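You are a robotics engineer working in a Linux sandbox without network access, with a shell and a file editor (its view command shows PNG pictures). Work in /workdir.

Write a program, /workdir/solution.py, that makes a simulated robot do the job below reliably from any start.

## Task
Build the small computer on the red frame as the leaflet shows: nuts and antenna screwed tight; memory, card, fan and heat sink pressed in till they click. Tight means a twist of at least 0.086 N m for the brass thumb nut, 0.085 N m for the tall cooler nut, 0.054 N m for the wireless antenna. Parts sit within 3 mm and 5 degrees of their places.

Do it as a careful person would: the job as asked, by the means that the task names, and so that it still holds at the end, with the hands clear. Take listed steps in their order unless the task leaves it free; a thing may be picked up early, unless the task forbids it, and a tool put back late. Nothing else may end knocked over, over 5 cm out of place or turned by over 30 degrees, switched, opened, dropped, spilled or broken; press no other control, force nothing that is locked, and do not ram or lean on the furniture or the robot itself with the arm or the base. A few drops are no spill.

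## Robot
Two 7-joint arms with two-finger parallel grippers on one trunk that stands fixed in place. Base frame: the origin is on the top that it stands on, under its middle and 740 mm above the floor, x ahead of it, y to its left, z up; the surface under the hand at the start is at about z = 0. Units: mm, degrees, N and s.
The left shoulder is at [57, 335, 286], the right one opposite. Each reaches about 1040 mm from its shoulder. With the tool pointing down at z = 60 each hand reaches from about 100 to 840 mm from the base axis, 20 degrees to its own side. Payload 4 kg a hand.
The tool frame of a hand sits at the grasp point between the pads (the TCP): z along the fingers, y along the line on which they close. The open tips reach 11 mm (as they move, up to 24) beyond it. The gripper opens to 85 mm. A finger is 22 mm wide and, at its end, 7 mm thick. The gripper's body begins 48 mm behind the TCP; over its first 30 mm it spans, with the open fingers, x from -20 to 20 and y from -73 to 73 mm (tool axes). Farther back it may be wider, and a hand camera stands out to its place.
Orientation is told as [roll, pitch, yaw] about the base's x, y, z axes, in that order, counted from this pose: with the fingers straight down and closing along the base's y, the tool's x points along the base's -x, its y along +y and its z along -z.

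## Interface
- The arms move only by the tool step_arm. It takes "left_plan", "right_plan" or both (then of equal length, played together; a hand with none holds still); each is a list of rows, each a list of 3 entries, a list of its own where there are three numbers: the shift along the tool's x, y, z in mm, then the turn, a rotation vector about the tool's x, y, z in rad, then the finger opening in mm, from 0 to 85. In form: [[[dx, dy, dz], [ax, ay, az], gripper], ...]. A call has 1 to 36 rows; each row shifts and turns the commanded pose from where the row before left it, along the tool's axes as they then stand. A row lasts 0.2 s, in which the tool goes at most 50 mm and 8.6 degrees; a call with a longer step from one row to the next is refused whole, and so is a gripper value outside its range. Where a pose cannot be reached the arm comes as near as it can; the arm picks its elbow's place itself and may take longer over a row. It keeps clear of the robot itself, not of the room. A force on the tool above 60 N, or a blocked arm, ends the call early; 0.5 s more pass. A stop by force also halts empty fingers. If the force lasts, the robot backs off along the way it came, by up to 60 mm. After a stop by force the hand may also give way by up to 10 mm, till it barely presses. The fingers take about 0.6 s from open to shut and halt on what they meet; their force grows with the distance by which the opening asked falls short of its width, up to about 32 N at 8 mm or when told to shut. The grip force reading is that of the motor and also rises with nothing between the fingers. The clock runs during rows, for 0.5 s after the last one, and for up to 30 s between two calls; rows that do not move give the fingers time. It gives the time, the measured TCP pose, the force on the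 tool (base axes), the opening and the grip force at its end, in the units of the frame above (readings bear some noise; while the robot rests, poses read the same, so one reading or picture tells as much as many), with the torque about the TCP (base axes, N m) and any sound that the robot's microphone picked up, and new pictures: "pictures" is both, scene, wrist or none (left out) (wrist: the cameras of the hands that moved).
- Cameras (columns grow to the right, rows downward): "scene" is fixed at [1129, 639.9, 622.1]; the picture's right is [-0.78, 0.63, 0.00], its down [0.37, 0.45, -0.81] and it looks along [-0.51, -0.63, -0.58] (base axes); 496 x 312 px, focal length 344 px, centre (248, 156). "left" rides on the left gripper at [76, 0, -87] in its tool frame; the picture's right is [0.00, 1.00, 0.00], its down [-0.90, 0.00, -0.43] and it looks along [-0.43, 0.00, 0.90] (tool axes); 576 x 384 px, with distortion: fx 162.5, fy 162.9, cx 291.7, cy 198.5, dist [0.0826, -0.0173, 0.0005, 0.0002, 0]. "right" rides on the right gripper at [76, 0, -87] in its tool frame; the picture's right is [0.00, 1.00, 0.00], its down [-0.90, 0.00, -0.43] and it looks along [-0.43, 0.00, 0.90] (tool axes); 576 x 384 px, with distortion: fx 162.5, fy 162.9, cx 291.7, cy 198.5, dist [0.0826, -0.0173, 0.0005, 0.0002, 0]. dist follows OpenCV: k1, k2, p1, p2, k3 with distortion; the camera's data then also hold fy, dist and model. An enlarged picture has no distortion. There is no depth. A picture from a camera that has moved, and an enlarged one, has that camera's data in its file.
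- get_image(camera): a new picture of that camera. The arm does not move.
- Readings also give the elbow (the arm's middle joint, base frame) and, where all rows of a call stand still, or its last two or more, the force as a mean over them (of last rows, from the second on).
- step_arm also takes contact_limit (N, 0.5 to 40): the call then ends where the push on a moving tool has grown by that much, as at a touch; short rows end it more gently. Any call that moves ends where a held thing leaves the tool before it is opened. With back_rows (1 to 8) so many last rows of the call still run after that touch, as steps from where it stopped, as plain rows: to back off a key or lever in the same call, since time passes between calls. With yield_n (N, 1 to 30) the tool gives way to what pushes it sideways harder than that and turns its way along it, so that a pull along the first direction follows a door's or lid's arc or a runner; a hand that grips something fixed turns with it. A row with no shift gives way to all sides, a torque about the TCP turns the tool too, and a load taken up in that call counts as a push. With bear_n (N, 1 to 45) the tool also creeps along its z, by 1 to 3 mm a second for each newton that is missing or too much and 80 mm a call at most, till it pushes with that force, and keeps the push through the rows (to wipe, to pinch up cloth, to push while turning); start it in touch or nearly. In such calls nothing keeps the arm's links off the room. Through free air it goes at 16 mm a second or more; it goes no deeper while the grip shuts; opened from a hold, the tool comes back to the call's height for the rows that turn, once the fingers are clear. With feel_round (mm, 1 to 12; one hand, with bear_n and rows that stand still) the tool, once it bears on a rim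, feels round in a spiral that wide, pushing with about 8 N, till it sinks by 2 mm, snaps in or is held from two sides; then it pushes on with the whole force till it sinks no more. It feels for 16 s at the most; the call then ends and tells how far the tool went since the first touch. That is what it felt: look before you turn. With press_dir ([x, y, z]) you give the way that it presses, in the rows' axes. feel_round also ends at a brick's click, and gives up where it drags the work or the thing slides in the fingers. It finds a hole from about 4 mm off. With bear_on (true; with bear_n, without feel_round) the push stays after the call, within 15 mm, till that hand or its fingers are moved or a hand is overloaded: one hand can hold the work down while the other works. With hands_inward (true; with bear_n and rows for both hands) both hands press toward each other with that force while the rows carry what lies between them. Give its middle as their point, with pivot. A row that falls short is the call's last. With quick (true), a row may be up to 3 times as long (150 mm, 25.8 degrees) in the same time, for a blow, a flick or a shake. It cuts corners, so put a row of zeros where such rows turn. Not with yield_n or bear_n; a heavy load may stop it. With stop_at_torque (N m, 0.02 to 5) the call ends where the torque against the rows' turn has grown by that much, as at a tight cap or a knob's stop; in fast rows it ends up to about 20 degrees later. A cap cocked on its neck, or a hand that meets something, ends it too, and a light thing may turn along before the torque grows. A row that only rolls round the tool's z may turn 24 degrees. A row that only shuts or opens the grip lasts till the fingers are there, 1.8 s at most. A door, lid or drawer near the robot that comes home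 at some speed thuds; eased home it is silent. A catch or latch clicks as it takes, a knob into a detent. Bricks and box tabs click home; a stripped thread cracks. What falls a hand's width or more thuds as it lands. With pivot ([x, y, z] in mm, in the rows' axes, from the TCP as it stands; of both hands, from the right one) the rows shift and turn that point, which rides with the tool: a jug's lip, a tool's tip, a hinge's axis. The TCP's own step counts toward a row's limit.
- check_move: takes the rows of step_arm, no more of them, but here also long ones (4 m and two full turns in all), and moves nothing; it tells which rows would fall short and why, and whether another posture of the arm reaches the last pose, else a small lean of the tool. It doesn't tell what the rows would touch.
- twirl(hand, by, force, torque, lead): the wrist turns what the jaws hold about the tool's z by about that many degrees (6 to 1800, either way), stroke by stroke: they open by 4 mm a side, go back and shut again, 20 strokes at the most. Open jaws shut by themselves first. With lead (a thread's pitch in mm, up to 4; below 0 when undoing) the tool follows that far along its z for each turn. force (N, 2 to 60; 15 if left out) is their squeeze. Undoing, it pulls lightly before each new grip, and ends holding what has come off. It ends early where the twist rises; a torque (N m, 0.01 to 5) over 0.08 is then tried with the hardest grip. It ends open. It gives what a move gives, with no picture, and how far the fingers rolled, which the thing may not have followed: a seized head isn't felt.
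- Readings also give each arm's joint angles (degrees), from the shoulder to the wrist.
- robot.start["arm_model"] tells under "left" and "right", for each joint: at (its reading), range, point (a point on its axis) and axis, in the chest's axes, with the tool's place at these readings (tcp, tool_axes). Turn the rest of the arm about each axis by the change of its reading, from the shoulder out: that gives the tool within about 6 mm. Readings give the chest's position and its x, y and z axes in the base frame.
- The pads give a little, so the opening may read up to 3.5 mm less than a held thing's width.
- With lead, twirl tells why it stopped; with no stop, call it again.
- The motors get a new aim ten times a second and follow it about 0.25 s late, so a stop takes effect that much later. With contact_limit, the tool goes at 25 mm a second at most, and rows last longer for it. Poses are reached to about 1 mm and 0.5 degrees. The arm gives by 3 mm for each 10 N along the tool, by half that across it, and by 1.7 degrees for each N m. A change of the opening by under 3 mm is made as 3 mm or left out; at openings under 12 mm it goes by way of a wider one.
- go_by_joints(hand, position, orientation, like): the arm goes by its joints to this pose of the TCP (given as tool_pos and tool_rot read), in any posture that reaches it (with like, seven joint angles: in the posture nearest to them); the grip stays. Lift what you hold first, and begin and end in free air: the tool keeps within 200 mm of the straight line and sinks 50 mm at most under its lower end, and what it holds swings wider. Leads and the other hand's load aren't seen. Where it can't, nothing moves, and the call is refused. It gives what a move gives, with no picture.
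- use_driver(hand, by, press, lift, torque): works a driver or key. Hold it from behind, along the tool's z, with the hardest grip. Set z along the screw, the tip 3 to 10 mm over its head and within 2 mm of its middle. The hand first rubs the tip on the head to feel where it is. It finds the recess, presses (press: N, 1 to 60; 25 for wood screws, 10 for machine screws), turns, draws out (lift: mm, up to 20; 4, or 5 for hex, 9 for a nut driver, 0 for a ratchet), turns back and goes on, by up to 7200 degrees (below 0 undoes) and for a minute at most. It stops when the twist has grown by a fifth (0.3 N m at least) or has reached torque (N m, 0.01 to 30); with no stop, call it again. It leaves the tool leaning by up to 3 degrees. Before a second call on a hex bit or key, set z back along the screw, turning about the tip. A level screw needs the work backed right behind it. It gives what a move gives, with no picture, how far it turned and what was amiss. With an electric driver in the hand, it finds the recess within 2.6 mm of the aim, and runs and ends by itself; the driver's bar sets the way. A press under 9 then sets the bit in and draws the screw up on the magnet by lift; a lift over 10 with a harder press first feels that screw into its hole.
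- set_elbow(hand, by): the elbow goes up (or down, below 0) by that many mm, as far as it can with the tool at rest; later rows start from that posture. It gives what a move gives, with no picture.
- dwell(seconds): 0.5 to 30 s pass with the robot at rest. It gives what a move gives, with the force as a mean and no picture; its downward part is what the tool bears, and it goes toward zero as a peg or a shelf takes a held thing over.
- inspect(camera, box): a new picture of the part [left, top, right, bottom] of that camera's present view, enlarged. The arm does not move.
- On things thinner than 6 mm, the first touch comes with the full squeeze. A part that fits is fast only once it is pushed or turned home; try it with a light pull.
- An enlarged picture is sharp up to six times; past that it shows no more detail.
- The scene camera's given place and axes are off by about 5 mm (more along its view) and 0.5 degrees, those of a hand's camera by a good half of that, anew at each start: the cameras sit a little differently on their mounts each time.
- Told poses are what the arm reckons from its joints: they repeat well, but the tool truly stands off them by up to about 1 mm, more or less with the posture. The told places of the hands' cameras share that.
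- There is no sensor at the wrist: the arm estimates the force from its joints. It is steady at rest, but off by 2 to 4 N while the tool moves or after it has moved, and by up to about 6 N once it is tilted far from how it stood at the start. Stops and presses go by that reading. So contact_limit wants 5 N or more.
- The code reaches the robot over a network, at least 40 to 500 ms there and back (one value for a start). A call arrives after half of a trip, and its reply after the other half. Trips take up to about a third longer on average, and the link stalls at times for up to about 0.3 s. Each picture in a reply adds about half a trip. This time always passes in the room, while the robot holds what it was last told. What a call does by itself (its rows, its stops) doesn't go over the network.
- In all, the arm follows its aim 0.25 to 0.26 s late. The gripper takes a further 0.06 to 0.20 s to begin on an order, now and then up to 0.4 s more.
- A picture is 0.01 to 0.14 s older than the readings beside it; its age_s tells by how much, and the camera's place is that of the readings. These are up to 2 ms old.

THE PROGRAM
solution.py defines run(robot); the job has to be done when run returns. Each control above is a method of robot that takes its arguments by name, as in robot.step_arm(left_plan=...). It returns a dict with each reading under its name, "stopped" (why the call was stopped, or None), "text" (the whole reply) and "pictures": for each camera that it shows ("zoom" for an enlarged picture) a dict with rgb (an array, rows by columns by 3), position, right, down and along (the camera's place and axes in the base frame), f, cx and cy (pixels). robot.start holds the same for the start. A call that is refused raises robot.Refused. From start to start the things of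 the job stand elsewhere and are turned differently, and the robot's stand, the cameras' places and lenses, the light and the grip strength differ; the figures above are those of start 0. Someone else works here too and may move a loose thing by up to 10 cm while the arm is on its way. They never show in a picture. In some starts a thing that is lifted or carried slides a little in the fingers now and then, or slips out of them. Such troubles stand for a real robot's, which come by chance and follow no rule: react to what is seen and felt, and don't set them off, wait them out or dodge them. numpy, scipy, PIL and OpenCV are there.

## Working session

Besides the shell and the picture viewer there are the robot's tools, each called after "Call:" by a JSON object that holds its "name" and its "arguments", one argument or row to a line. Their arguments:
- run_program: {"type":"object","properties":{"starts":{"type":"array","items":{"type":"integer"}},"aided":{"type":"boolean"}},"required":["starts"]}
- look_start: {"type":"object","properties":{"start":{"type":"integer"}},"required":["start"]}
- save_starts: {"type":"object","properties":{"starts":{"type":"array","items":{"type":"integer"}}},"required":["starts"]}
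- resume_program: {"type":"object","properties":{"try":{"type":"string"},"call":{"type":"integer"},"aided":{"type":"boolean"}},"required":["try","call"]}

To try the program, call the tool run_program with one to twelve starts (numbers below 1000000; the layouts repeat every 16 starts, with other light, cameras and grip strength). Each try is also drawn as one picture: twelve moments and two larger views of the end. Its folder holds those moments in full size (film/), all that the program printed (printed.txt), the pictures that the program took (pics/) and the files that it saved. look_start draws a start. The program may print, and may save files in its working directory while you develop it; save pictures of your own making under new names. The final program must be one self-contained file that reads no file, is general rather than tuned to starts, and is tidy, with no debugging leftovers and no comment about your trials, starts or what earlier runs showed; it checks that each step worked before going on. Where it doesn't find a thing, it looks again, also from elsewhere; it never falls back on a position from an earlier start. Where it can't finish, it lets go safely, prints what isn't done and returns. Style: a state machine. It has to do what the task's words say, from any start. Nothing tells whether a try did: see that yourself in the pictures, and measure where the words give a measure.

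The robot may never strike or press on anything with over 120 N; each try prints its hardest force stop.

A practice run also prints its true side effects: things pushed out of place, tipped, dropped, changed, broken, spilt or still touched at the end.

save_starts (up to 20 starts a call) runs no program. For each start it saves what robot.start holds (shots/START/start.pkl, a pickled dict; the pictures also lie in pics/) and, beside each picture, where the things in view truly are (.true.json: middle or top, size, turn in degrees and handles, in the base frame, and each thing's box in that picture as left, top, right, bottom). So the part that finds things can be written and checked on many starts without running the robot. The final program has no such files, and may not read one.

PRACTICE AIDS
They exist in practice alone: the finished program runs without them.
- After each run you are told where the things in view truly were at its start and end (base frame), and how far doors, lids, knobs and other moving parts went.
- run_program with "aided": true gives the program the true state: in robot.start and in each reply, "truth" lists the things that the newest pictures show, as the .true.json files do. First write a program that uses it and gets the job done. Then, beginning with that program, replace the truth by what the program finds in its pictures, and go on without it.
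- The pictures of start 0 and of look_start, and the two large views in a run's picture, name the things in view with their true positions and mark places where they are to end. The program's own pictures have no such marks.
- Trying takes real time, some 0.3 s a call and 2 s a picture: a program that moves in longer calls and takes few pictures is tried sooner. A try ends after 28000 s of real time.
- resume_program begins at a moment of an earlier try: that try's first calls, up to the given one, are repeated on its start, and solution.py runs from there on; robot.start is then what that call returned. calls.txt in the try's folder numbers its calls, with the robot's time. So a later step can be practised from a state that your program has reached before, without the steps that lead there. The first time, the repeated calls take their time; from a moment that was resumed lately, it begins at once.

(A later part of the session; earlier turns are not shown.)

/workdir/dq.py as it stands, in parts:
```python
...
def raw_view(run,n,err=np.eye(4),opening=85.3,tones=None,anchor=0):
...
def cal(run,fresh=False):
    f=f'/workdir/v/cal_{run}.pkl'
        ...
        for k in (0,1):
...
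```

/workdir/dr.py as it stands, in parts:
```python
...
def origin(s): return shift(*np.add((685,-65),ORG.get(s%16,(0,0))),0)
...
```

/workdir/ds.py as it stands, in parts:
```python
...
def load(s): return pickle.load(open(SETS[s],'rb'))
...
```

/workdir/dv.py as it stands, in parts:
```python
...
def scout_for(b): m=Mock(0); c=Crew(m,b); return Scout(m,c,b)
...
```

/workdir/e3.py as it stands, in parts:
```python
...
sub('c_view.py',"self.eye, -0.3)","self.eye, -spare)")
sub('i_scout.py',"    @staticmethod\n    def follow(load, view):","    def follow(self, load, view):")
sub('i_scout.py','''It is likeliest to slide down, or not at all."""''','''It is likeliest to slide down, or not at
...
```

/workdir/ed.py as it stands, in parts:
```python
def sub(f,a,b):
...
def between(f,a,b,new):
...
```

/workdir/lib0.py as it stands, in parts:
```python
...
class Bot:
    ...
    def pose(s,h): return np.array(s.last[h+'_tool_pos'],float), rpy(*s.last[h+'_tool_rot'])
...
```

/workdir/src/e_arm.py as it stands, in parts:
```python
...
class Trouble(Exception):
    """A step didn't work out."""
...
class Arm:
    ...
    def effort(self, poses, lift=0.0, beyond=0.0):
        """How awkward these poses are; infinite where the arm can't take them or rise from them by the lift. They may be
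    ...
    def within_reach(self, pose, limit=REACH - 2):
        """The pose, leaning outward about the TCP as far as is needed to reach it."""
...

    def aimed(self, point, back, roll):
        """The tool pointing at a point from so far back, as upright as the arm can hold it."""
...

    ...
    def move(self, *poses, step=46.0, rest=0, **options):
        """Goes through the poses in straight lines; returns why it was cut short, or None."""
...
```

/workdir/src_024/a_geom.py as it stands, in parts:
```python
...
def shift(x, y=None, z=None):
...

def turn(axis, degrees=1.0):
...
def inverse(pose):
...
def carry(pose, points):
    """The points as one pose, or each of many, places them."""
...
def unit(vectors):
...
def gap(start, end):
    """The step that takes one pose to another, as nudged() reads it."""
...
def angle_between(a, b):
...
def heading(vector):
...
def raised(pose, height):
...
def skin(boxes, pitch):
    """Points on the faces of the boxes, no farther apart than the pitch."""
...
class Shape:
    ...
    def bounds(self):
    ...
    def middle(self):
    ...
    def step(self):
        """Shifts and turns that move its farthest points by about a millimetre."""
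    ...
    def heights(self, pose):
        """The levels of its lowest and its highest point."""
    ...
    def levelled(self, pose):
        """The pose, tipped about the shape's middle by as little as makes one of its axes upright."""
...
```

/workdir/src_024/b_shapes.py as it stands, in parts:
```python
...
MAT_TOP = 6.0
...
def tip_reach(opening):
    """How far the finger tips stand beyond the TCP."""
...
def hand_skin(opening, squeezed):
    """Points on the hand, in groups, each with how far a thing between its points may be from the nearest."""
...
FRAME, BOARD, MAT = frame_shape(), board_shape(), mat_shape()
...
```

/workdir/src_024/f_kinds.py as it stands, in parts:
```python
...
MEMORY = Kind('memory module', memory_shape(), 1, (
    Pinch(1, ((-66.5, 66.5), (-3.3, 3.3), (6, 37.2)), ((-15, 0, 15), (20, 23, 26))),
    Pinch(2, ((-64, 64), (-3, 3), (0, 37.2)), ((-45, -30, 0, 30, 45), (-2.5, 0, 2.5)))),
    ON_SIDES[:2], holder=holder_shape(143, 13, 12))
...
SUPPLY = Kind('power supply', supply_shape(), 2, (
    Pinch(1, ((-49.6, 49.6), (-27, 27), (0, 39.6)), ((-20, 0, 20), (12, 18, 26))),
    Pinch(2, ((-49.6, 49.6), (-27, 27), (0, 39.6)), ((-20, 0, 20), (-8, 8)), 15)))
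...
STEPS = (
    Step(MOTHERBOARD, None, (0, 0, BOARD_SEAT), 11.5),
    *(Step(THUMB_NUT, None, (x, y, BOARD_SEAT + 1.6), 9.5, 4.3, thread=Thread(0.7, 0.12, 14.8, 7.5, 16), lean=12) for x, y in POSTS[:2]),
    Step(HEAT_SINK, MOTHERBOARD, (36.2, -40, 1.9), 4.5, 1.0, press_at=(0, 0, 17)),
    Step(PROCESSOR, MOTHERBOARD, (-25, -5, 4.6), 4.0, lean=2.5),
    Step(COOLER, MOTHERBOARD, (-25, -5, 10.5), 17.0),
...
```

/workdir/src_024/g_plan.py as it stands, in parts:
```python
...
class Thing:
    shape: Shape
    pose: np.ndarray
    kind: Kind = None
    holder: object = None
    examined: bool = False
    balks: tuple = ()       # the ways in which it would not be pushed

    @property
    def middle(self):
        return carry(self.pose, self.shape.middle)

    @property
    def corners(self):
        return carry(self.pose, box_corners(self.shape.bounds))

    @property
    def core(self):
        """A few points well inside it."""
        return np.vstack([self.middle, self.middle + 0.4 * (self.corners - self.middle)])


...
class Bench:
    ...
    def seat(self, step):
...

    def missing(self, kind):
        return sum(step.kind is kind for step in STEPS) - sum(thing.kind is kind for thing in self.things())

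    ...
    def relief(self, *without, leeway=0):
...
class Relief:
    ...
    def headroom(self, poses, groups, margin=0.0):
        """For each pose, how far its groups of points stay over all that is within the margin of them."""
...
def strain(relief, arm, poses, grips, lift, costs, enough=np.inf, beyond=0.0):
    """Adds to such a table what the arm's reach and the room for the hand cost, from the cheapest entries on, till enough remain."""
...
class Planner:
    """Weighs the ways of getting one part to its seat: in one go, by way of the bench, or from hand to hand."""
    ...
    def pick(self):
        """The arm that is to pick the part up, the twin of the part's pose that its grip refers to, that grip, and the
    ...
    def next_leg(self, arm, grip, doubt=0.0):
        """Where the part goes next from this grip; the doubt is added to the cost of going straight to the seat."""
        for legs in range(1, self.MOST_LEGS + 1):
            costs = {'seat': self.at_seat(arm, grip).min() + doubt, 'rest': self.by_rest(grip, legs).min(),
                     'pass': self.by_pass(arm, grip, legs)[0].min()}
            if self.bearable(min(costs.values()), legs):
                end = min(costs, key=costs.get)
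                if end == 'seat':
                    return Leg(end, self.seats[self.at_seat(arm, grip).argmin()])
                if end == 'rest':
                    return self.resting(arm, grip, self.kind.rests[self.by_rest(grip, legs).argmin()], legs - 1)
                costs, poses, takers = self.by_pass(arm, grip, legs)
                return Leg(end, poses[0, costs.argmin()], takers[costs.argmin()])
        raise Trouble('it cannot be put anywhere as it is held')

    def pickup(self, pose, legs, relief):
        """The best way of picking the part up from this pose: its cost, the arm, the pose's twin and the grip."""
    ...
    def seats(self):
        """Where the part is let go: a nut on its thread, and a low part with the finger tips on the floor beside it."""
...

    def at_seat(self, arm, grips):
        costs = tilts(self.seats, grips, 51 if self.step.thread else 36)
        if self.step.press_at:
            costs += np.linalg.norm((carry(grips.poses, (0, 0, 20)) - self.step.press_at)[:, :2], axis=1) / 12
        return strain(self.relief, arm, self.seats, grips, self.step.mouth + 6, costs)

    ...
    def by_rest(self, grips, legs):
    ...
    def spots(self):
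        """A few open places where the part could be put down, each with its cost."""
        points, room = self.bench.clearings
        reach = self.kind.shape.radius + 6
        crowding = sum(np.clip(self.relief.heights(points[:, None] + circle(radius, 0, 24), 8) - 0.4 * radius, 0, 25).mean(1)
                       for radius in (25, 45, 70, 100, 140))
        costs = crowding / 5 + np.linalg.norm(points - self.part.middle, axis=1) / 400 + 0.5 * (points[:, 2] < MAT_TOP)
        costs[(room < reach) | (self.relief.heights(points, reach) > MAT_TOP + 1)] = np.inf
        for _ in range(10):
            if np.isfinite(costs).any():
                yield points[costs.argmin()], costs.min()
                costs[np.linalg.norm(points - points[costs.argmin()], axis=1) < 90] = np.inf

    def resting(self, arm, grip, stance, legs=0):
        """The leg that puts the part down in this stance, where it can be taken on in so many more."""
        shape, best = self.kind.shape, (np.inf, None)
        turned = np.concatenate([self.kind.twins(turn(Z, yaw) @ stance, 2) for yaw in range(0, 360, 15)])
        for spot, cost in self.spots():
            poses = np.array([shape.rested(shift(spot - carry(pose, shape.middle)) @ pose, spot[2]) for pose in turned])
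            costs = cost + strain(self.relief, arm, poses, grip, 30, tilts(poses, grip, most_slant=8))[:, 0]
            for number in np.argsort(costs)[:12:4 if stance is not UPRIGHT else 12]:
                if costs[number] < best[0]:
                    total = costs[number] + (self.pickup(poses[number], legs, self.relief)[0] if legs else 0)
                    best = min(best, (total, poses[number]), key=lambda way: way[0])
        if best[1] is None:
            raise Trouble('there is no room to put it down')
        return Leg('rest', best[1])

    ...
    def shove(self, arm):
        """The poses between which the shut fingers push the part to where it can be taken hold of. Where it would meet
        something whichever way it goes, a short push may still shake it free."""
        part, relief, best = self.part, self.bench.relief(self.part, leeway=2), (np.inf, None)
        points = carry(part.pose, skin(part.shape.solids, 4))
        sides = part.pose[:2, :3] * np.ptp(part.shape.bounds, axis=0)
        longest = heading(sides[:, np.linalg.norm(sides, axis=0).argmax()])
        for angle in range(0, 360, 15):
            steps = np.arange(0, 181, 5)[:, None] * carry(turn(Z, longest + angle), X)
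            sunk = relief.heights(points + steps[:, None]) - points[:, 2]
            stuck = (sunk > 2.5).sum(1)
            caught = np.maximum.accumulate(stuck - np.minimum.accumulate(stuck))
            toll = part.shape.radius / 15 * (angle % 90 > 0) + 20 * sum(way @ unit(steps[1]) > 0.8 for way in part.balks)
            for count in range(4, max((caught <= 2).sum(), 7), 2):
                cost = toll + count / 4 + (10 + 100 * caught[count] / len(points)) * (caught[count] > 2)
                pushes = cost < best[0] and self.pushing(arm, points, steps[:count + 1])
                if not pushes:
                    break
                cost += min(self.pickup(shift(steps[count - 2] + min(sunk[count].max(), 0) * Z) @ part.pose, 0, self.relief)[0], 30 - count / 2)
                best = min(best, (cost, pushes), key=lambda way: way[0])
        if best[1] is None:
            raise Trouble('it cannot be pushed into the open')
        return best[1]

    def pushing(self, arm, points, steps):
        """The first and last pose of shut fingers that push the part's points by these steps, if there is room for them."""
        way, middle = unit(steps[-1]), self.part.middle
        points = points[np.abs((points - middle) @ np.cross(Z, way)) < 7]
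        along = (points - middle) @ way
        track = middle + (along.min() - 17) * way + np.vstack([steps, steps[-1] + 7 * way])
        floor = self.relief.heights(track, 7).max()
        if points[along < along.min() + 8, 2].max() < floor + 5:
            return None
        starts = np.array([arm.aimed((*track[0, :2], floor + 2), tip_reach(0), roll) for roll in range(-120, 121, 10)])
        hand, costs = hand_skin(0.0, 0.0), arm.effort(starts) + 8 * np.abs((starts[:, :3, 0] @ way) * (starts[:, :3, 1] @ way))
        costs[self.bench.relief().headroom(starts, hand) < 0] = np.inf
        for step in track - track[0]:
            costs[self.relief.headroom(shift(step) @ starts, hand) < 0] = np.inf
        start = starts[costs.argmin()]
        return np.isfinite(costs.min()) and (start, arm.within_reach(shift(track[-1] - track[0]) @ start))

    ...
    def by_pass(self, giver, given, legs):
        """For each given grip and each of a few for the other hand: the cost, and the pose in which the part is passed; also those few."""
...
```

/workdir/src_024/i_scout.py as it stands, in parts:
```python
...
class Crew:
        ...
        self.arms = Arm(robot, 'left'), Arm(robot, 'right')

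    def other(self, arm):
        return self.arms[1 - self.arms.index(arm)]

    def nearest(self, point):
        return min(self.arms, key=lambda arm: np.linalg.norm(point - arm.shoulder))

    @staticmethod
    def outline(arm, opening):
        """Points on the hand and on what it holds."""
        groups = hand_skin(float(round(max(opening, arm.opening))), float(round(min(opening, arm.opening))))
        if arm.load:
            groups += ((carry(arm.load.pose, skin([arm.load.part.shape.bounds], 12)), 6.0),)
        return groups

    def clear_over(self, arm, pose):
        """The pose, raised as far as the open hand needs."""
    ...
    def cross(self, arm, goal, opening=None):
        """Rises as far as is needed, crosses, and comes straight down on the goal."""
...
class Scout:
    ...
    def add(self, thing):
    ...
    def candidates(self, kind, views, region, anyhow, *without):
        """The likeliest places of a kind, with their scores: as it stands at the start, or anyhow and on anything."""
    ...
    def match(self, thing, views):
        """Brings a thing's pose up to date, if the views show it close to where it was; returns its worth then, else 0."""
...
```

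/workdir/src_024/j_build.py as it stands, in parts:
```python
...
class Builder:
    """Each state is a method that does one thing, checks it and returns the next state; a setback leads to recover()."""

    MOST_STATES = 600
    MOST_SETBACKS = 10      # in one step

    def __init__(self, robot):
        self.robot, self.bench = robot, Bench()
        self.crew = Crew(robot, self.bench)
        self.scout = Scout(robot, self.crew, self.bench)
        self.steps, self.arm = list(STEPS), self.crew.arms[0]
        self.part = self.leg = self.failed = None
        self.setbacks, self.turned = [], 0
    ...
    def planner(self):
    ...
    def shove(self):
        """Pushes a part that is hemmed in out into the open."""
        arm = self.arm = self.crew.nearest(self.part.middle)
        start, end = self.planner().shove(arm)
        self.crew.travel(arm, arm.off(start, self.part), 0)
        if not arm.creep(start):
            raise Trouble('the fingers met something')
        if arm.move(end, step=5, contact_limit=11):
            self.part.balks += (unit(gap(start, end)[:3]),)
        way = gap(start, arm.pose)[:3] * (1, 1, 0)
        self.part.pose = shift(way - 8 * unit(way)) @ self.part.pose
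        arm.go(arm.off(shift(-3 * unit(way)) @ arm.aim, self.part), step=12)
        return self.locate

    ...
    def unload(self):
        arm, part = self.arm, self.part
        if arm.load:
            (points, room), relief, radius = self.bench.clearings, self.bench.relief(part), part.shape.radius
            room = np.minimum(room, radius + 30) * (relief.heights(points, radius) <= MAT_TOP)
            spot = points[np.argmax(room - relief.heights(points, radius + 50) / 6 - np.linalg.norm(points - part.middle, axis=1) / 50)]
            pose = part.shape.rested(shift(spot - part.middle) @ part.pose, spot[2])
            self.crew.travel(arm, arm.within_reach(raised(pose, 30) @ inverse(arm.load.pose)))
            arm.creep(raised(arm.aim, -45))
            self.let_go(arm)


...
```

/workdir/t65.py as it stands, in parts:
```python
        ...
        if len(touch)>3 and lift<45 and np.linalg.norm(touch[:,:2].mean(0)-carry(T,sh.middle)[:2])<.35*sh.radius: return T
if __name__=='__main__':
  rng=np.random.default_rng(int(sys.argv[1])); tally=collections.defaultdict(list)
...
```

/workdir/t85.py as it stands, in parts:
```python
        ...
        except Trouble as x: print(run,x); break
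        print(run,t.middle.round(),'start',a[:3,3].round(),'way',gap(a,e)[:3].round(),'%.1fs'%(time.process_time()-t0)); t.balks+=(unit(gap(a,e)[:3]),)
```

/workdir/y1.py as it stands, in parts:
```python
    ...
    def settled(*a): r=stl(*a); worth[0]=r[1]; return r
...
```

View /workdir/v/s112a.png

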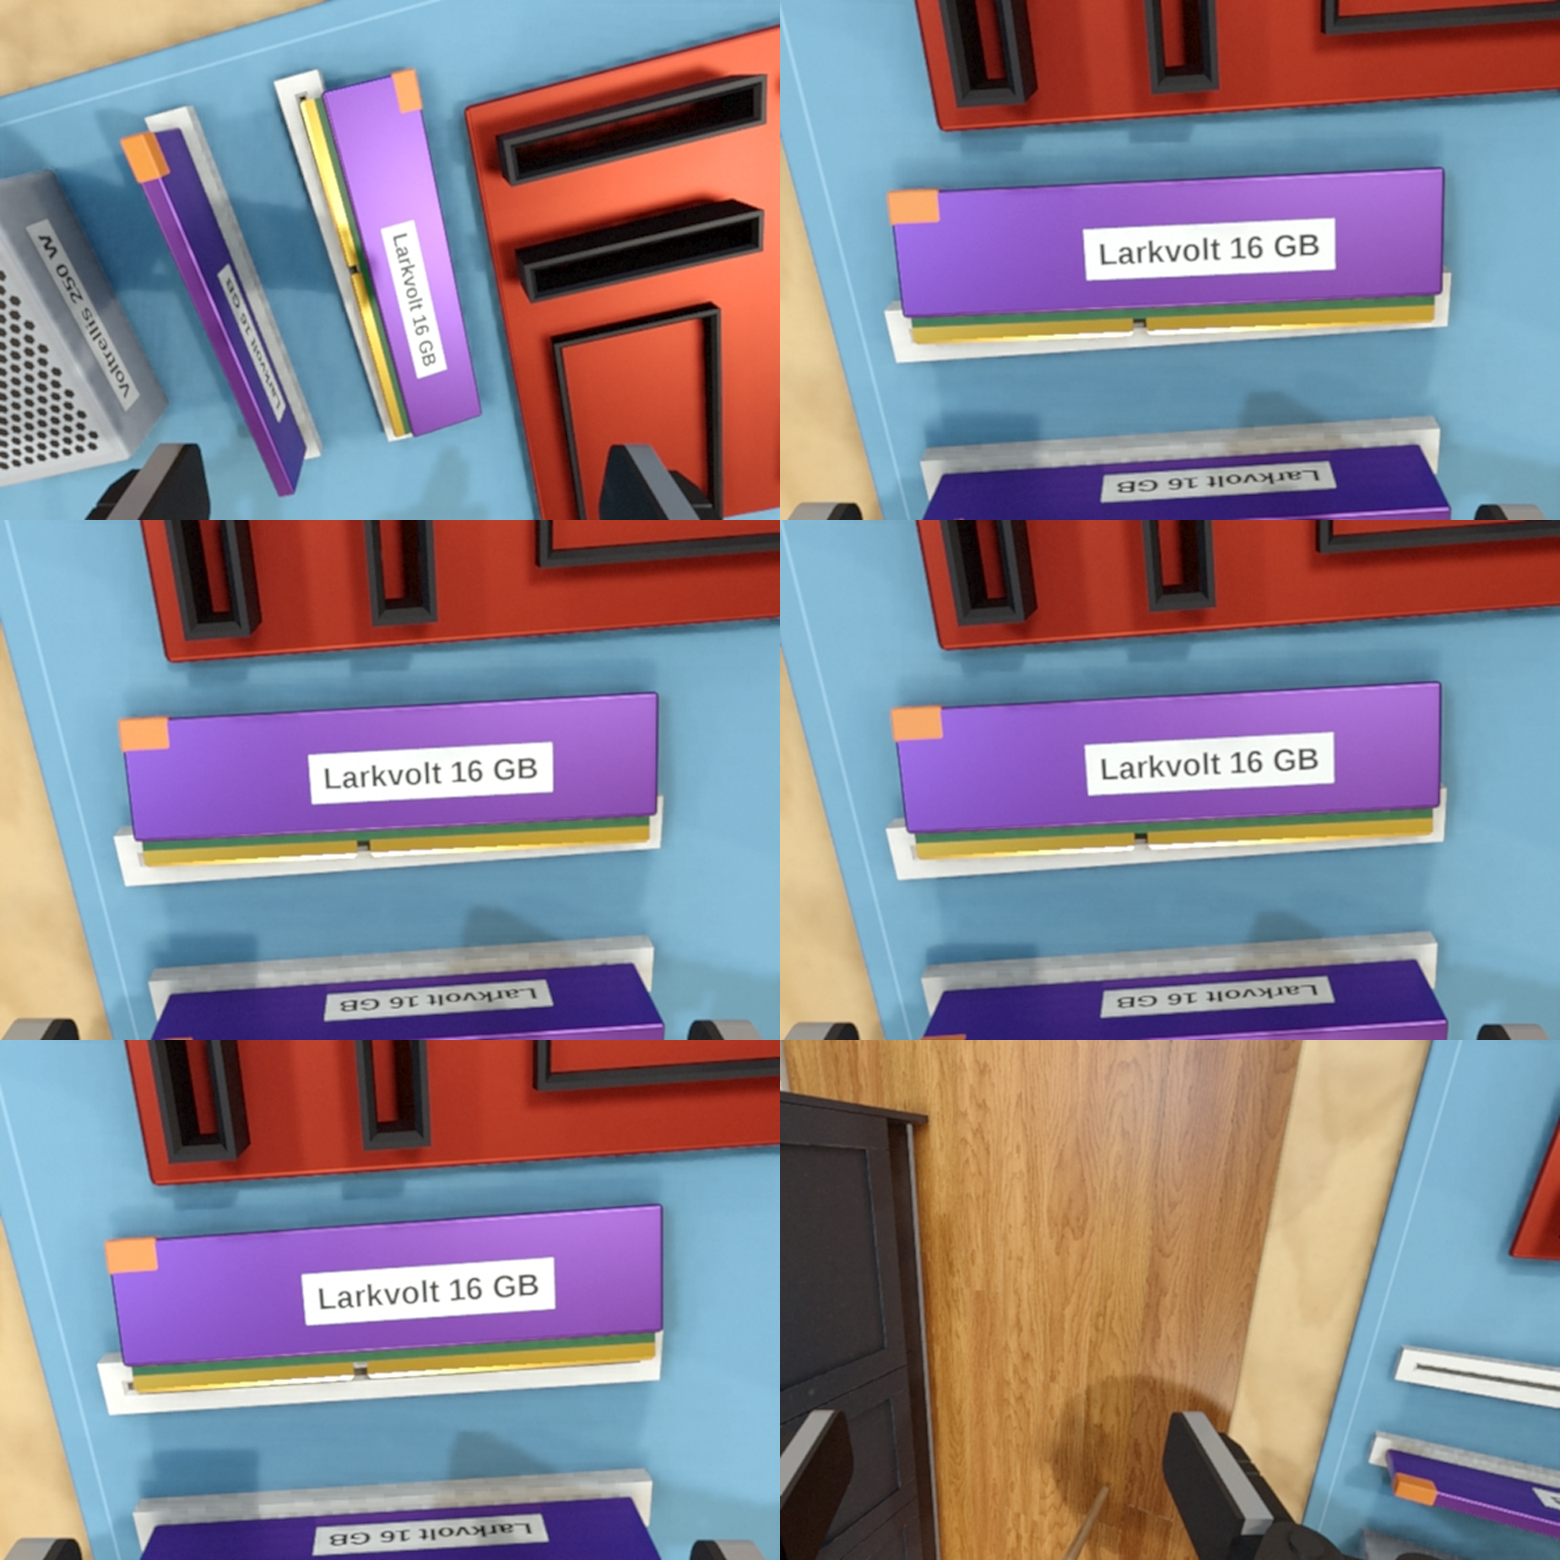

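```bash
cd /workdir && export OMP_NUM_THREADS=1 && cat > t91.py <<'E'
from dv import *
run='024_start112'; c=cal(run); F=origin(112)
def V(n,k=0,op=85.3): return raw_view(run,n,c[k][0],op,*c[k][3:])
def scene():
    b=Bench(); b.frame=Thing(FRAME,F); b.mat=Thing(MAT,shift(carry(F,(-20,50,0))))
    for st in STEPS[:9]:
        b.mounted.append(Thing(st.kind.shape,b.seat(st),st.kind))
    s=scout_for(b); vs=[V(130),V(131)]
    for kind,ys in ((MEMORY,[160,200]),(MEMORY,[205,245]),(SUPPLY,[240,340])):
        found=s.candidates(kind,vs,np.array([[660,800],ys]),False); t=Thing(kind.shape,found[0][0],kind); print(s.match(t,vs),t.middle,heading(t.pose[:3,0])); s.add(t)
    return b,s
if __name__=='__main__':
    b,s=scene(); t=b.loose.pop(0); vs=[V(137),V(138)]
    found=s.candidates(MEMORY,vs,t.middle[:2,None]+(-125,125),True,t.holder); out=[]
    for p,sc in found[:3]:
        u=replace(t,pose=p,examined=True); print(u.middle,sc,s.match(u,[V(141),V(142)]),u.middle,angle_between(u.pose[:3,2],Z),u.shape.heights(u.pose)); out.append(u.pose)
    pickle.dump(([x.pose for x in (t,*b.loose)],out),open('v/t91.pkl','wb'))
    t.pose=out[0]; b.loose.append(t)
    P=Planner(b,s.crew,t,STEPS[9])
    try: print(P.pick())
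    except Trouble as x: print(x)
    a,e=P.shove(s.crew.arms[0]); print(carry(a,tip_reach(0)*Z),carry(e,tip_reach(0)*Z),a[:3,:3])
E
python3 t91.py; grep -n "def holder_shape" -A16 src/b_shapes.py; grep -n "def memory_shape" -A16 src/b_shapes.py; grep -n "def mat_shape" -A10 src/b_shapes.py
```

```text
0.5286170345862025 [735.67 180.36  24.6 ] -0.09097631400601144
0.6328741261933784 [735.63 226.01  25.29] -0.06679858598579382
0.3498122614729316 [751.09 300.45  26.99] -0.05690570967599696
[731.53 149.09  13.45] 0.5494105357097039 0.4211452680933518 [733.57 161.99  17.87] 121.25243832025129 (np.float64(5.199999999999999), np.float64(28.671784937559202))
[801.88 167.99  24.5 ] 0.41577743328584194 0 [801.88 167.99  24.5 ] 5.313076276386805 (np.float64(0.18965950232502848), np.float64(49.121523370085946))
[682.88 176.37   8.92] 0.38660794485443006 0 [682.88 176.37   8.92] 86.02057416262626 (np.float64(2.7413050005753226), np.float64(15.48301642929686))
there is no way to take hold of it
[815.64 181.69  19.8 ] [750.49 166.05  19.8 ] [[ 0.31 -0.94  0.16]
 [-0.95 -0.32 -0.03]
 [ 0.08 -0.14 -0.99]]
219:def holder_shape(length, width, height, floor=0.0):
220-    shape = Shape(2.0)
221-    shape.box(span(0, length), span(0, width), (floor, floor + height), 'pale')
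222-    return shape
223-
224-
225-def mat_shape():
226-    shape, xs, ys = Shape(8.0), span(0, 320), span(0, 840)
227-    shape.solid(xs, ys, (0, MAT_TOP))
228-    shape.square(xs, ys, MAT_TOP)
229-    return shape
230-
231-
232-def leaflet_shapes():
233-    """The leaflet's lower margin, by which it is found, and the whole leaning sheet."""
234-    margin, sheet, slope = Shape(5.0), Shape(), np.array([-0.5, 0, 0.866])
235-    margin.solid((-12, 0), (-210, 210), (-1, 0))
162:def memory_shape():
163-    shape = Shape(2.0)
164-    shape.box((-66.5, 66.5), (-3.1, 3.1), (13, 37.2), foot=False)
165-    shape.solid((-66.5, 66.5), (-3.1, 3.1), (6, 14))
166-    shape.solid((-64, 64), (-0.7, 0.7), (0, 6))
167-    shape.box((54.4, 66.6), (-3.4, 3.4), (29.4, 37.6))
168-    shape.paint('purple', (-65, 52), (0, 0), (37.2, 37.2), 3)
169-    shape.paint('orange', (56, 65), (-1, 1), (37.6, 37.6), 1.2)
170-    for side in (-1, 1):
171-        shape.panel(1, 3.1 * side, (-40.4, 20.8), (11.7, 24.1))
172-        for xs in ((-65, -43), (24, 52)):
173-            shape.paint('purple', xs, (3.1 * side,) * 2, (14, 34), 9)
174-        shape.paint('orange', (57, 64), (3.4 * side,) * 2, (31, 36), 1.5)
175-    return shape
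176-
177-
178-def card_shape():
225:def mat_shape():
226-    shape, xs, ys = Shape(8.0), span(0, 320), span(0, 840)
227-    shape.solid(xs, ys, (0, MAT_TOP))
228-    shape.square(xs, ys, MAT_TOP)
229-    return shape
230-
231-
232-def leaflet_shapes():
233-    """The leaflet's lower margin, by which it is found, and the whole leaning sheet."""
234-    margin, sheet, slope = Shape(5.0), Shape(), np.array([-0.5, 0, 0.866])
235-    margin.solid((-12, 0), (-210, 210), (-1, 0))
```

```bash
cd /workdir && grep -n "def levelled" -A22 src/a_geom.py src/b_shapes.py | cut -c1-200; grep -n "def rested" -A6 src/*.py | cut -c1-200; cat ed.py; cat t16.py; cat t65.py; cat t20.py
```

```text
src/a_geom.py:287:    def levelled(self, pose):
src/a_geom.py-288-        """The pose, tipped about the shape's middle by as little as makes one of its axes upright."""
src/a_geom.py-289-        axis = pose[:3, np.abs(pose[2, :3]).argmax()]
src/a_geom.py-290-        axis = axis * np.sign(axis[2])
src/a_geom.py-291-        return nudged(pose @ shift(self.middle), np.r_[0, 0, 0, angle_between(axis, Z) * unit(np.cross(axis, Z))]) @ shift(-self.middle)
src/a_geom.py-292-
src/a_geom.py-293-
src/a_geom.py-294-def span(middle, size):
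src/a_geom.py-295-    return middle - size / 2, middle + size / 2
src/a_geom.py-296-
src/a_geom.py-297-
src/a_geom.py-298-def circle(radius, z, count):
src/a_geom.py-299-    return [(radius * np.cos(angle), radius * np.sin(angle), z) for angle in np.arange(count) * 2 * np.pi / count]
src/a_geom.py:284:    def rested(self, pose, level):
src/a_geom.py-285-        return raised(pose, level - self.heights(pose)[0])
src/a_geom.py-286-
src/a_geom.py-287-    def levelled(self, pose):
src/a_geom.py-288-        """The pose, tipped about the shape's middle by as little as makes one of its axes upright."""
src/a_geom.py-289-        axis = pose[:3, np.abs(pose[2, :3]).argmax()]
src/a_geom.py-290-        axis = axis * np.sign(axis[2])
def sub(f,a,b):
    f='/workdir/src/'+f if not f.startswith('/') else f
    s=open(f).read(); assert s.count(a)==1,(f,a,s.count(a)); open(f,'w').write(s.replace(a,b))
def between(f,a,b,new):
    f='/workdir/src/'+f if not f.startswith('/') else f
    s=open(f).read(); assert s.count(a)==1,(a,s.count(a)); i=s.index(a); j=s.index(b,i+1) if b else len(s); open(f,'w').write(s[:i]+new+s[j:])
from bn import *
Arm.GIVE=np.zeros(3)
class M2(Mock):
    def step_arm(s,**k):
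        B=s.B; a=B.arm; n=a.name; stop=None; rows=k.get(n+'_plan'); heard=''
        r=Mock.step_arm(s,**k)
        for h in B.crew.arms:
            if s.w[h.name]==0 and B.part is not None and s.state in('pick','pass_on','line_up','seat','put_down','carry','unload') :
                s.w[h.name]=h.load.grip.widths[0] if h.load else s.width
        if a.load and s.state in('seat','put_down') and rows:
            z=(s.pose[n]@a.load.pose)[2,3]; fl=B.bench.seat(B.step)[2,3]+B.step.rest if s.state=='seat' else B.leg.pose[2,3]
            if z<fl: s.pose[n]=raised(s.pose[n],fl-z); stop='contact' if 'contact_limit' in k else None
        if s.state=='feel_for' and s.w[n]==0 and rows:
            over=carry(s.pose[n],(tip_reach(0)-1.3)*Z)[2]-B.part.corners[:,2].max()
            if over<0: s.pose[n]=raised(s.pose[n],-over); stop='contact'
        if s.state in('seat','press') and rows and 'bear_n' in k and (s.state=='press' or s.k%2): heard='heard: snap'
        # hands apart?
        L,R=s.pose['left'],s.pose['right']
        if within((inverse(L)@R)[None],skin(hand_solids(float(s.w['right'])),14),hand_solids(float(s.w['left'])),3)[0]: print('  HANDS TOUCH',s.state)
        r=s.reply(); r['stopped']=stop; r['text']=heard; return r
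    def twirl(s,hand,**k):
        s.t+=12; r=s.reply(); r['text']='stopped: the twist at the wrist rose to the torque asked for'; return r
    def inspect(s,camera,box): s.pics+=1; return Mock.inspect(s,camera,box)
for L in [int(a) for a in sys.argv[1:]]:
    m=M2(L); m.k=L; m.pics=0; m.state=''; B=m.B=Builder(m); _,b,_,_=bench_of(L); t0=time.process_time(); sc=B.scout
    def survey(): B.bench.__dict__.update(b.__dict__)
    sc.survey=survey; sc.find_frame=lambda:None
    def stub(name,result):
        real=getattr(sc,name)
        def f(*a,**k):
            keep=[(t,t.pose) for t in B.bench.things()]; ld=[(h.load,h.load.pose) for h in B.crew.arms if h.load]
            if L==0: real(*a,**k)
            for t,p in keep: t.pose=p
            for l,p in ld: l.pose=p
            return result
        setattr(sc,name,f)
    for n,r in(('match',True),('confirm',True),('follow',(0,0)),('align',True)): stub(n,r)
    def spy(name):
        real=getattr(Builder,name)
        def f(*a):
            m.state=name
            if name=='take' and B.part.kind.low: print('  cpu grip off by',gap(a[0].pose,B.part.pose@a[1].poses[0]).round(1),a[1].widths,a[0].name,round(angle_between(a[0].pose[:3,2],-Z)))
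            if name=='take': m.state='pick'; m.width=a[1].widths[0]
            return real(B,*a)
        f.__name__=name; setattr(B,name,f)
    for n in 'locate pick feel_for take carry put_down pass_on line_up seat verify press screw mount recover unload'.split(): spy(n)
    B.run(); print(L,'t %.0f calls %d pics %d cpu %.0f rss %d'%(m.t,m.calls/2,m.pics,time.process_time()-t0,rss()),flush=True)
from bn import *
import collections
def route(b,c,part,step):
    txt=''
    for _ in range(5):
        P=Planner(b,c,part,step)
        try: P.pick()
        except HemmedIn:
            s,e=P.shove(c.nearest(part.middle)); w=gap(s,e)[:3]; p0=part.middle; part.pose=shift(w-8*unit(w))@part.pose; R=b.relief(part); pts=carry(part.pose,part.shape.points); part.pose=raised(part.pose,min((R.heights(pts)-pts[:,2]).max(),0)); print('   shoved',part.kind.name,p0.round(),w.round()); continue
        arm,part.pose,g,_=P.pick(); lean=lambda p:angle_between((p@g.poses[0])[:3,2],-Z)
        txt+='%s%.0f/w%.0f'%(arm.name[0].upper(),lean(part.pose),g.widths[0]); leg=P.next_leg(arm,g)
        for _ in range(2):
            if leg.end=='pass': arm,g=c.other(arm),leg.grip; txt+='>pass'; leg=P.next_leg(arm,g)
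        txt+='>%s%.0f '%(leg.end[0],lean(leg.pose))
        if leg.end=='seat': return txt
        part.pose=leg.pose
    raise Trouble('loop '+txt)
def dropped(b,part,step,stance,rng):
    sh=part.shape; R=b.relief(part); start=part.middle; seat=b.seat(step)[:3,3]
    for _ in range(300):
        p=start+(seat-start)*(rng.uniform(0,.3) if rng.random()<.6 else rng.uniform(.3,1.05))+rng.normal(0,25,3)
        T=turn(Z,rng.uniform(0,360))@stance; T=sh.rested(shift(p-carry(T,sh.middle))@T,0)
        pts=carry(T,sh.points); h=R.heights(pts); lift=(h-pts[:,2]).max(); T=raised(T,lift); touch=pts[(pts[:,2]+lift-h)<1.0]
        if len(touch)>3 and lift<45 and np.linalg.norm(touch[:,:2].mean(0)-carry(T,sh.middle)[:2])<.35*sh.radius: return T
if __name__=='__main__':
  rng=np.random.default_rng(int(sys.argv[1])); tally=collections.defaultdict(list)
  for L in [int(a) for a in sys.argv[2:]]:
    m,b,c,sc=bench_of(L)
    for step in STEPS:
        part=next(t for t in b.loose if t.kind is step.kind); home=part.pose; k=step.kind
        for i,stance in enumerate(k.stances):
            if k is MOTHERBOARD and i>0: continue
            if k in (MEMORY,DRIVE,CARD,PROCESSOR) and np.ptp(carry(stance,box_corners(k.shape.bounds))[:,2])>20: continue
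            if k in (ANTENNA,) and i<2: continue
            part.pose=home; T=dropped(b,part,step,stance,rng)
            if T is None: continue
            part.pose=T; t0=time.process_time()
            try: route(b,c,part,step); ok=1
            except Trouble as e: ok=0; print(L,k.name,i,carry(T,k.shape.middle).round(),'foot %.0f'%k.shape.heights(T)[0],'moved'*(part.pose is not T),e,flush=True)
            tally[k.name,i].append((ok,time.process_time()-t0))
        b.loose.remove(part); part.pose=b.seat(step); b.mounted.append(part)
  print('; '.join(f'{n.split()[-1]}{i} {sum(o for o,_ in v)}/{len(v)} {max(t for _,t in v):.0f}s' for (n,i),v in tally.items()))
import sys,os; sys.path.insert(0,'/workdir'); from mock import Mock
os.chdir('/tmp'); import solution; solution.run(Mock(0))
```

```bash
cd /workdir && diff -r src src_024 && cmp solution.py clean_024.py && echo unchanged; cat build.sh; cat bn.py
```

```text
unchanged
#!/bin/sh
cd /workdir
if [ -n "$1" ]; then cat src/*.py dev_head.py $1 > solution.py; else cat src/*.py > solution.py; fi
python3 -m py_compile solution.py
from ds2 import *
BEN=pickle.load(open('/workdir/v/benches.pkl','rb')); BEN[7]=BEN[0],(-100,0); BEN[9]=BEN[0],(-50,-50)
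def bench_of(L,m=None):
    d,T=BEN[L],np.eye(4)
    if isinstance(d,tuple): d,T=d[0],shift(*d[1],0)
    m=m or Mock(L); b=Bench(); c=Crew(m,b); sc=Scout(m,c,b)
    b.frame=Thing(FRAME,at_height(T@d['frame'],0)); b.mat=Thing(MAT,T@d['mat']); b.clearings=carry(T,d['clearings'][0]),d['clearings'][1]
    b.fixtures=[Thing(LEAFLET if l else CARD.holder,T@p) for l,p in d['fix']]
    for n,p in d['loose']:
        k=next(k for k in KINDS if k.name==n); p=T@p; z=k.shape.heights(p)[0]
        if k is MEMORY or k is TALL_NUT or (k is HEAT_SINK and L!=3) or (k is THUMB_NUT and z>=0): p=k.shape.rested(k.shape.levelled(p) if k is not THUMB_NUT else shift(p[:3,3]),z)
        if k is THUMB_NUT and z<0:
            mid=carry(p,k.shape.middle); p=turn(Z,heading(p[:3,2]))@turn(Y,90); p=shift(mid-carry(p,k.shape.middle))@p
            p=k.shape.rested(p,6 if (abs(carry(inverse(b.mat.pose),mid))[:2]<(160,420)).all() else 0)
        sc.add(Thing(k.shape,p,k))
    return m,b,c,sc
```

```bash
cd /workdir && export OMP_NUM_THREADS=1 && python3 - <<'E'
from ed import *
sub('g_plan.py',"    balks: tuple = ()       # the ways in which it would not be pushed\n","    pushes: tuple = ()      # from where it has been pushed, and which way\n")
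sub('g_plan.py','''    def missing(self, kind):''','''    def overhang(self, points):
        """How far points lie beyond the rim of the mat on the sides where the table soon ends."""
        x, y, _ = carry(inverse(self.mat.pose), points).T
        return np.maximum(np.maximum(x - MAT.bounds[1, 0], np.abs(y) - MAT.bounds[1, 1]) + 30, 0)

    def missing(self, kind):''')
sub('g_plan.py','''        """Where the part goes next from this grip; the doubt is added to the cost of going straight to the seat."""
        for legs in range(1, self.MOST_LEGS + 1):
            costs = {'seat': self.at_seat(arm, grip).min() + doubt, 'rest': self.by_rest(grip, legs).min(),
                     'pass': self.by_pass(arm, grip, legs)[0].min()}
''','''        """Where the part goes next from this grip; the doubt is added to the cost of going straight to the seat. If the
        hand has no room to bring it all the way there, it may leave it a little short."""
        direct = np.minimum(self.at_seat(arm, grip), self.at_seat(arm, grip, 3.0) + 2 * self.DETOUR) + doubt
        for legs in range(1, self.MOST_LEGS + 1):
            costs = {'seat': direct.min(), 'rest': self.by_rest(grip, legs).min(), 'pass': self.by_pass(arm, grip, legs)[0].min()}
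''')
sub('g_plan.py',"self.seats[self.at_seat(arm, grip).argmin()]","self.seats[direct.argmin()]")
sub('g_plan.py',"def at_seat(self, arm, grips):","def at_seat(self, arm, grips, short=0.0):")
sub('g_plan.py',"return strain(self.relief, arm, self.seats, grips, self.step.mouth + 6, costs)","return strain(self.relief, arm, raised(self.seats, short), grips, self.step.mouth + 6, costs)")
between('g_plan.py','''        for angle in range(0, 360, 15):
            steps = np.arange(0, 181''','''        if best[1] is None:
            raise Trouble('it cannot be pushed''','''        for angle in range(0, 360, 15):
            way = carry(turn(Z, longest + angle), X)
            steps = np.arange(0, 181, 5)[:, None] * way
            stuck = (relief.heights(points + steps[:, None]) - points[:, 2] > 2.5).sum(1)
            caught = np.maximum.accumulate(stuck - np.minimum.accumulate(stuck))
            overhangs, remoteness = self.bench.overhang(part.middle + steps), self.crew.remoteness(part.middle + steps)
            in_vain = sum(way @ other > 0.9 and np.linalg.norm(place - part.middle) < 20 for place, other in part.pushes)
            toll = part.shape.radius / 15 * (angle % 90 > 0) + 20 * in_vain
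            for count in range(4, max((caught <= 2).sum(), 7), 2):
                cost = toll + count / 4 + (10 + 100 * caught[count] / len(points)) * (caught[count] > 2)
                pushes = cost < best[0] and overhangs[count] <= overhangs[0] and self.pushing(arm, points, steps[:count + 1])
                if not pushes:
                    break
                # The higher the finger tips have to stay, the likelier they pass over the part.
                cost += max(carry(pushes[0], tip_reach(0) * Z)[2] - points[:, 2].min() - 2, 0) + remoteness[count] / 10
                cost += min(self.pickup(self.settled(shift(steps[count - 2]) @ part.pose), 0, self.relief)[0], 30 - count / 2)
                best = min(best, (cost, pushes), key=lambda way: way[0])
''')
sub('g_plan.py','''    def pushing(self, arm, points, steps):''','''    def settled(self, pose):
        """How the part comes to lie from this pose: it sinks, and falls flat where the ground is even."""
        shape = self.kind.shape
        points = skin(shape.solids, 4)
        if np.ptp(self.relief.heights(carry(pose, points))) < 2.5:
            pose = shape.levelled(pose)
        points = carry(pose, points)
        return raised(pose, min((self.relief.heights(points) - points[:, 2]).max(), 0))

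    def pushing(self, arm, points, steps):''')
sub('g_plan.py',"costs = crowding / 5 + np.linalg.norm(points - self.part.middle, axis=1) / 400 + 0.5 * (points[:, 2] < MAT_TOP)","costs = crowding / 5 + np.linalg.norm(points - self.part.middle, axis=1) / 400 + 0.5 * (points[:, 2] < MAT_TOP)")
sub('i_scout.py','''    @staticmethod
    def outline''','''    def remoteness(self, points):
        """How far points on the bench lie outside the ring in which the nearer arm works with ease."""
        distances = np.min([np.linalg.norm((points - arm.shoulder)[:, :2], axis=1) for arm in self.arms], 0)
        return np.maximum(np.abs(distances - 520) - 150, 0)

    @staticmethod
    def outline''')
sub('j_build.py','''        if arm.move(end, step=5, contact_limit=11):
            self.part.balks += (unit(gap(start, end)[:3]),)
''','''        self.part.pushes += ((self.part.middle, unit(gap(start, end)[:3])),)
        arm.move(end, step=5, contact_limit=11)
''')
sub('j_build.py',"self.part.pose = shift(way - 8 * unit(way)) @ self.part.pose","self.part.pose = self.planner().settled(shift(way - 8 * unit(way)) @ self.part.pose)")
sub('j_build.py',"(relief.heights(points, radius) <= MAT_TOP)\n","(relief.heights(points, radius) <= MAT_TOP) - self.crew.remoteness(points) / 2\n")
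sub('j_build.py',"MOST_SETBACKS = 10 ","MOST_SETBACKS = 15 ")
E
grep -n "def raised" -A4 src/a_geom.py; ./build.sh; sed -i 's/t.balks+=(unit(gap(a,e)\[:3\]),)/t.pushes+=((t.middle,unit(gap(a,e)[:3])),)/' t85.py
cat > t92.py <<'E'
from t91 import *
b,s=scene(); t=b.loose.pop(0); t.pose=pickle.load(open('v/t91.pkl','rb'))[1][0]; b.loose.append(t); home=t.pose
for dz in (0,-3):
  t.pose=raised(home,dz); t.pushes=()
  for _ in range(4):
    P=Planner(b,s.crew,t,STEPS[9]); t0=time.process_time()
    a,e=P.shove(s.crew.arms[0]); w=gap(a,e)[:3]; print(carry(a,tip_reach(0)*Z).round(),w.round(),a[:3,1].round(2),'%.1fs'%(time.process_time()-t0)); t.pushes+=((t.middle,unit(w)),)
    u=replace(t,pose=P.settled(shift(w-8*unit(w))@t.pose)); b.loose[-1]=u
    try: print('   then',u.middle.round(),Planner(b,s.crew,u,STEPS[9]).pick()[3])
    except Trouble as x: print('   then',u.middle.round(),x)
    b.loose[-1]=t
E
(python3 t92.py; python3 t85.py) 2>&1 | tail -40
```

```text
97:def raised(pose, height):
98-    return shift(0, 0, height) @ pose
99-
100-
101-def at_height(pose, z):
0.5286170345862025 [735.67 180.36  24.6 ] -0.09097631400601144
0.6328741261933784 [735.63 226.01  25.29] -0.06679858598579382
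0.3498122614729316 [751.09 300.45  26.99] -0.05690570967599696
[816. 182.  20.] [-46. -11.   0.] [-0.94 -0.32 -0.14] 2.0s
   then [696. 153.   9.] there is no way to take hold of it
[650. 142.   8.] [26.  6.  0.] [-1.   -0.03  0.  ] 2.1s
   then [752. 166.  18.] there is no way to take hold of it
[816. 182.  20.] [-46. -11.   0.] [-0.94 -0.32 -0.14] 2.6s
   then [696. 153.   9.] there is no way to take hold of it
[767. 193.  20.] [-20. -19.   0.] [ 0.63 -0.78  0.01] 2.5s
   then [720. 149.  18.] there is no way to take hold of it
[650. 142.   8.] [26.  6.  0.] [-1.   -0.03  0.  ] 2.3s
   then [752. 166.  15.] there is no way to take hold of it
[816. 182.  20.] [-65. -16.   0.] [-0.94 -0.32 -0.14] 2.1s
   then [676. 148.  15.] there is no way to take hold of it
[767. 193.  20.] [-20. -19.   0.] [ 0.63 -0.78  0.01] 2.1s
   then [720. 149.  15.] there is no way to take hold of it
[702. 195.  20.] [ 19. -20.   0.] [ 0.74 -0.67  0.  ] 2.1s
   then [747. 148.  15.] there is no way to take hold of it
023_start102 [616. -10.  29.] start [532.  -3.  49.] way [27. -2.  0.] 1.8s
023_start102 [616. -10.  29.] start [650.  19.  49.] way [-21. -18.   0.] 1.6s
023_start102 [616. -10.  29.] start [566.  24.  49.] way [ 22. -15.   0.] 1.6s
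022_start81 [686. 255.  14.] start [602. 253.  33.] way [47.  1.  0.] 0.5s
022_start81 [686. 255.  14.] start [602. 253.  33.] way [47.  1.  0.] 0.4s
022_start81 [686. 255.  14.] start [602. 253.  33.] way [47.  1.  0.] 0.4s
```

```bash
cd /workdir && export OMP_NUM_THREADS=1 && python3 - <<'E'
from ed import *
between('g_plan.py','''    def pushing(self, arm, points, steps):''','''    # -- from hand to hand''','''    def pushing(self, arm, points, steps):
        """The first and last pose of shut fingers that push the part's points by these steps, if there is room for them.
        They meet it at its middle, or a little beside that if they can go lower there."""
        way, middle, hand = unit(steps[-1]), self.part.middle, hand_skin(0.0, 0.0)
        aside = np.cross(Z, way)
        points = points[np.abs((points - middle) @ aside) < 7]
        along, steps = (points - middle) @ way, np.vstack([steps, steps[-1] + 7 * way])
        tracks = [middle + (along.min() - 17) * way + offset * aside + steps for offset in (0, -5, 5)]
        for floor, track in sorted(((self.relief.heights(track, 7).max(), track) for track in tracks), key=lambda item: item[0]):
            if points[along < along.min() + 8, 2].max() < floor + 5:
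                break
            starts = np.array([arm.aimed((*track[0, :2], floor + 2), tip_reach(0), roll) for roll in range(-120, 121, 10)])
            costs = arm.effort(starts) + 8 * np.abs((starts[:, :3, 0] @ way) * (starts[:, :3, 1] @ way))
            costs[self.cluttered.headroom(starts, hand) < 0] = np.inf
            for step in steps:
                free = np.flatnonzero(np.isfinite(costs))
                costs[free[self.relief.headroom(shift(step) @ starts[free], hand) < 0]] = np.inf
            if np.isfinite(costs).any():
                return starts[costs.argmin()], arm.within_reach(shift(steps[-1]) @ starts[costs.argmin()])
        return None

    @cached_property
    def cluttered(self):
        """The relief with the part in it."""
        return self.bench.relief()

''')
E
./build.sh; (python3 t92.py; python3 t85.py) 2>&1 | tail -40
```

```text
0.5286170345862025 [735.67 180.36  24.6 ] -0.09097631400601144
0.6328741261933784 [735.63 226.01  25.29] -0.06679858598579382
0.3498122614729316 [751.09 300.45  26.99] -0.05690570967599696
[816. 182.  20.] [-46. -11.   0.] [-0.94 -0.32 -0.14] 1.9s
   then [696. 153.   9.] there is no way to take hold of it
[650. 159.   8.] [27. -1.  0.] [ 0.06 -1.    0.  ] 2.1s
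   then [753. 161.  18.] there is no way to take hold of it
[816. 182.  20.] [-46. -11.   0.] [-0.94 -0.32 -0.14] 2.1s
   then [696. 153.   9.] there is no way to take hold of it
[767. 193.  20.] [-20. -19.   0.] [ 0.63 -0.78  0.01] 2.2s
   then [720. 149.  18.] there is no way to take hold of it
[650. 159.   8.] [27. -1.  0.] [ 0.06 -1.    0.  ] 2.1s
   then [753. 161.  15.] there is no way to take hold of it
[816. 182.  20.] [-65. -16.   0.] [-0.94 -0.32 -0.14] 2.2s
   then [676. 148.  15.] there is no way to take hold of it
[767. 193.  20.] [-20. -19.   0.] [ 0.63 -0.78  0.01] 1.9s
   then [720. 149.  15.] there is no way to take hold of it
[702. 195.  20.] [ 19. -20.   0.] [ 0.74 -0.67  0.  ] 1.9s
   then [747. 148.  15.] there is no way to take hold of it
023_start102 [616. -10.  29.] start [700. -12.  61.] way [-67.   5.   0.] 1.9s
023_start102 [616. -10.  29.] start [532.  -3.  49.] way [27. -2.  0.] 1.9s
023_start102 [616. -10.  29.] start [700. -12.  61.] way [-67.   5.   0.] 1.7s
022_start81 [686. 255.  14.] start [769. 252.  33.] way [-77.  -2.   0.] 0.8s
022_start81 [686. 255.  14.] start [602. 253.  33.] way [47.  1.  0.] 0.9s
022_start81 [686. 255.  14.] start [769. 252.  33.] way [-77.  -2.   0.] 0.9s
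```

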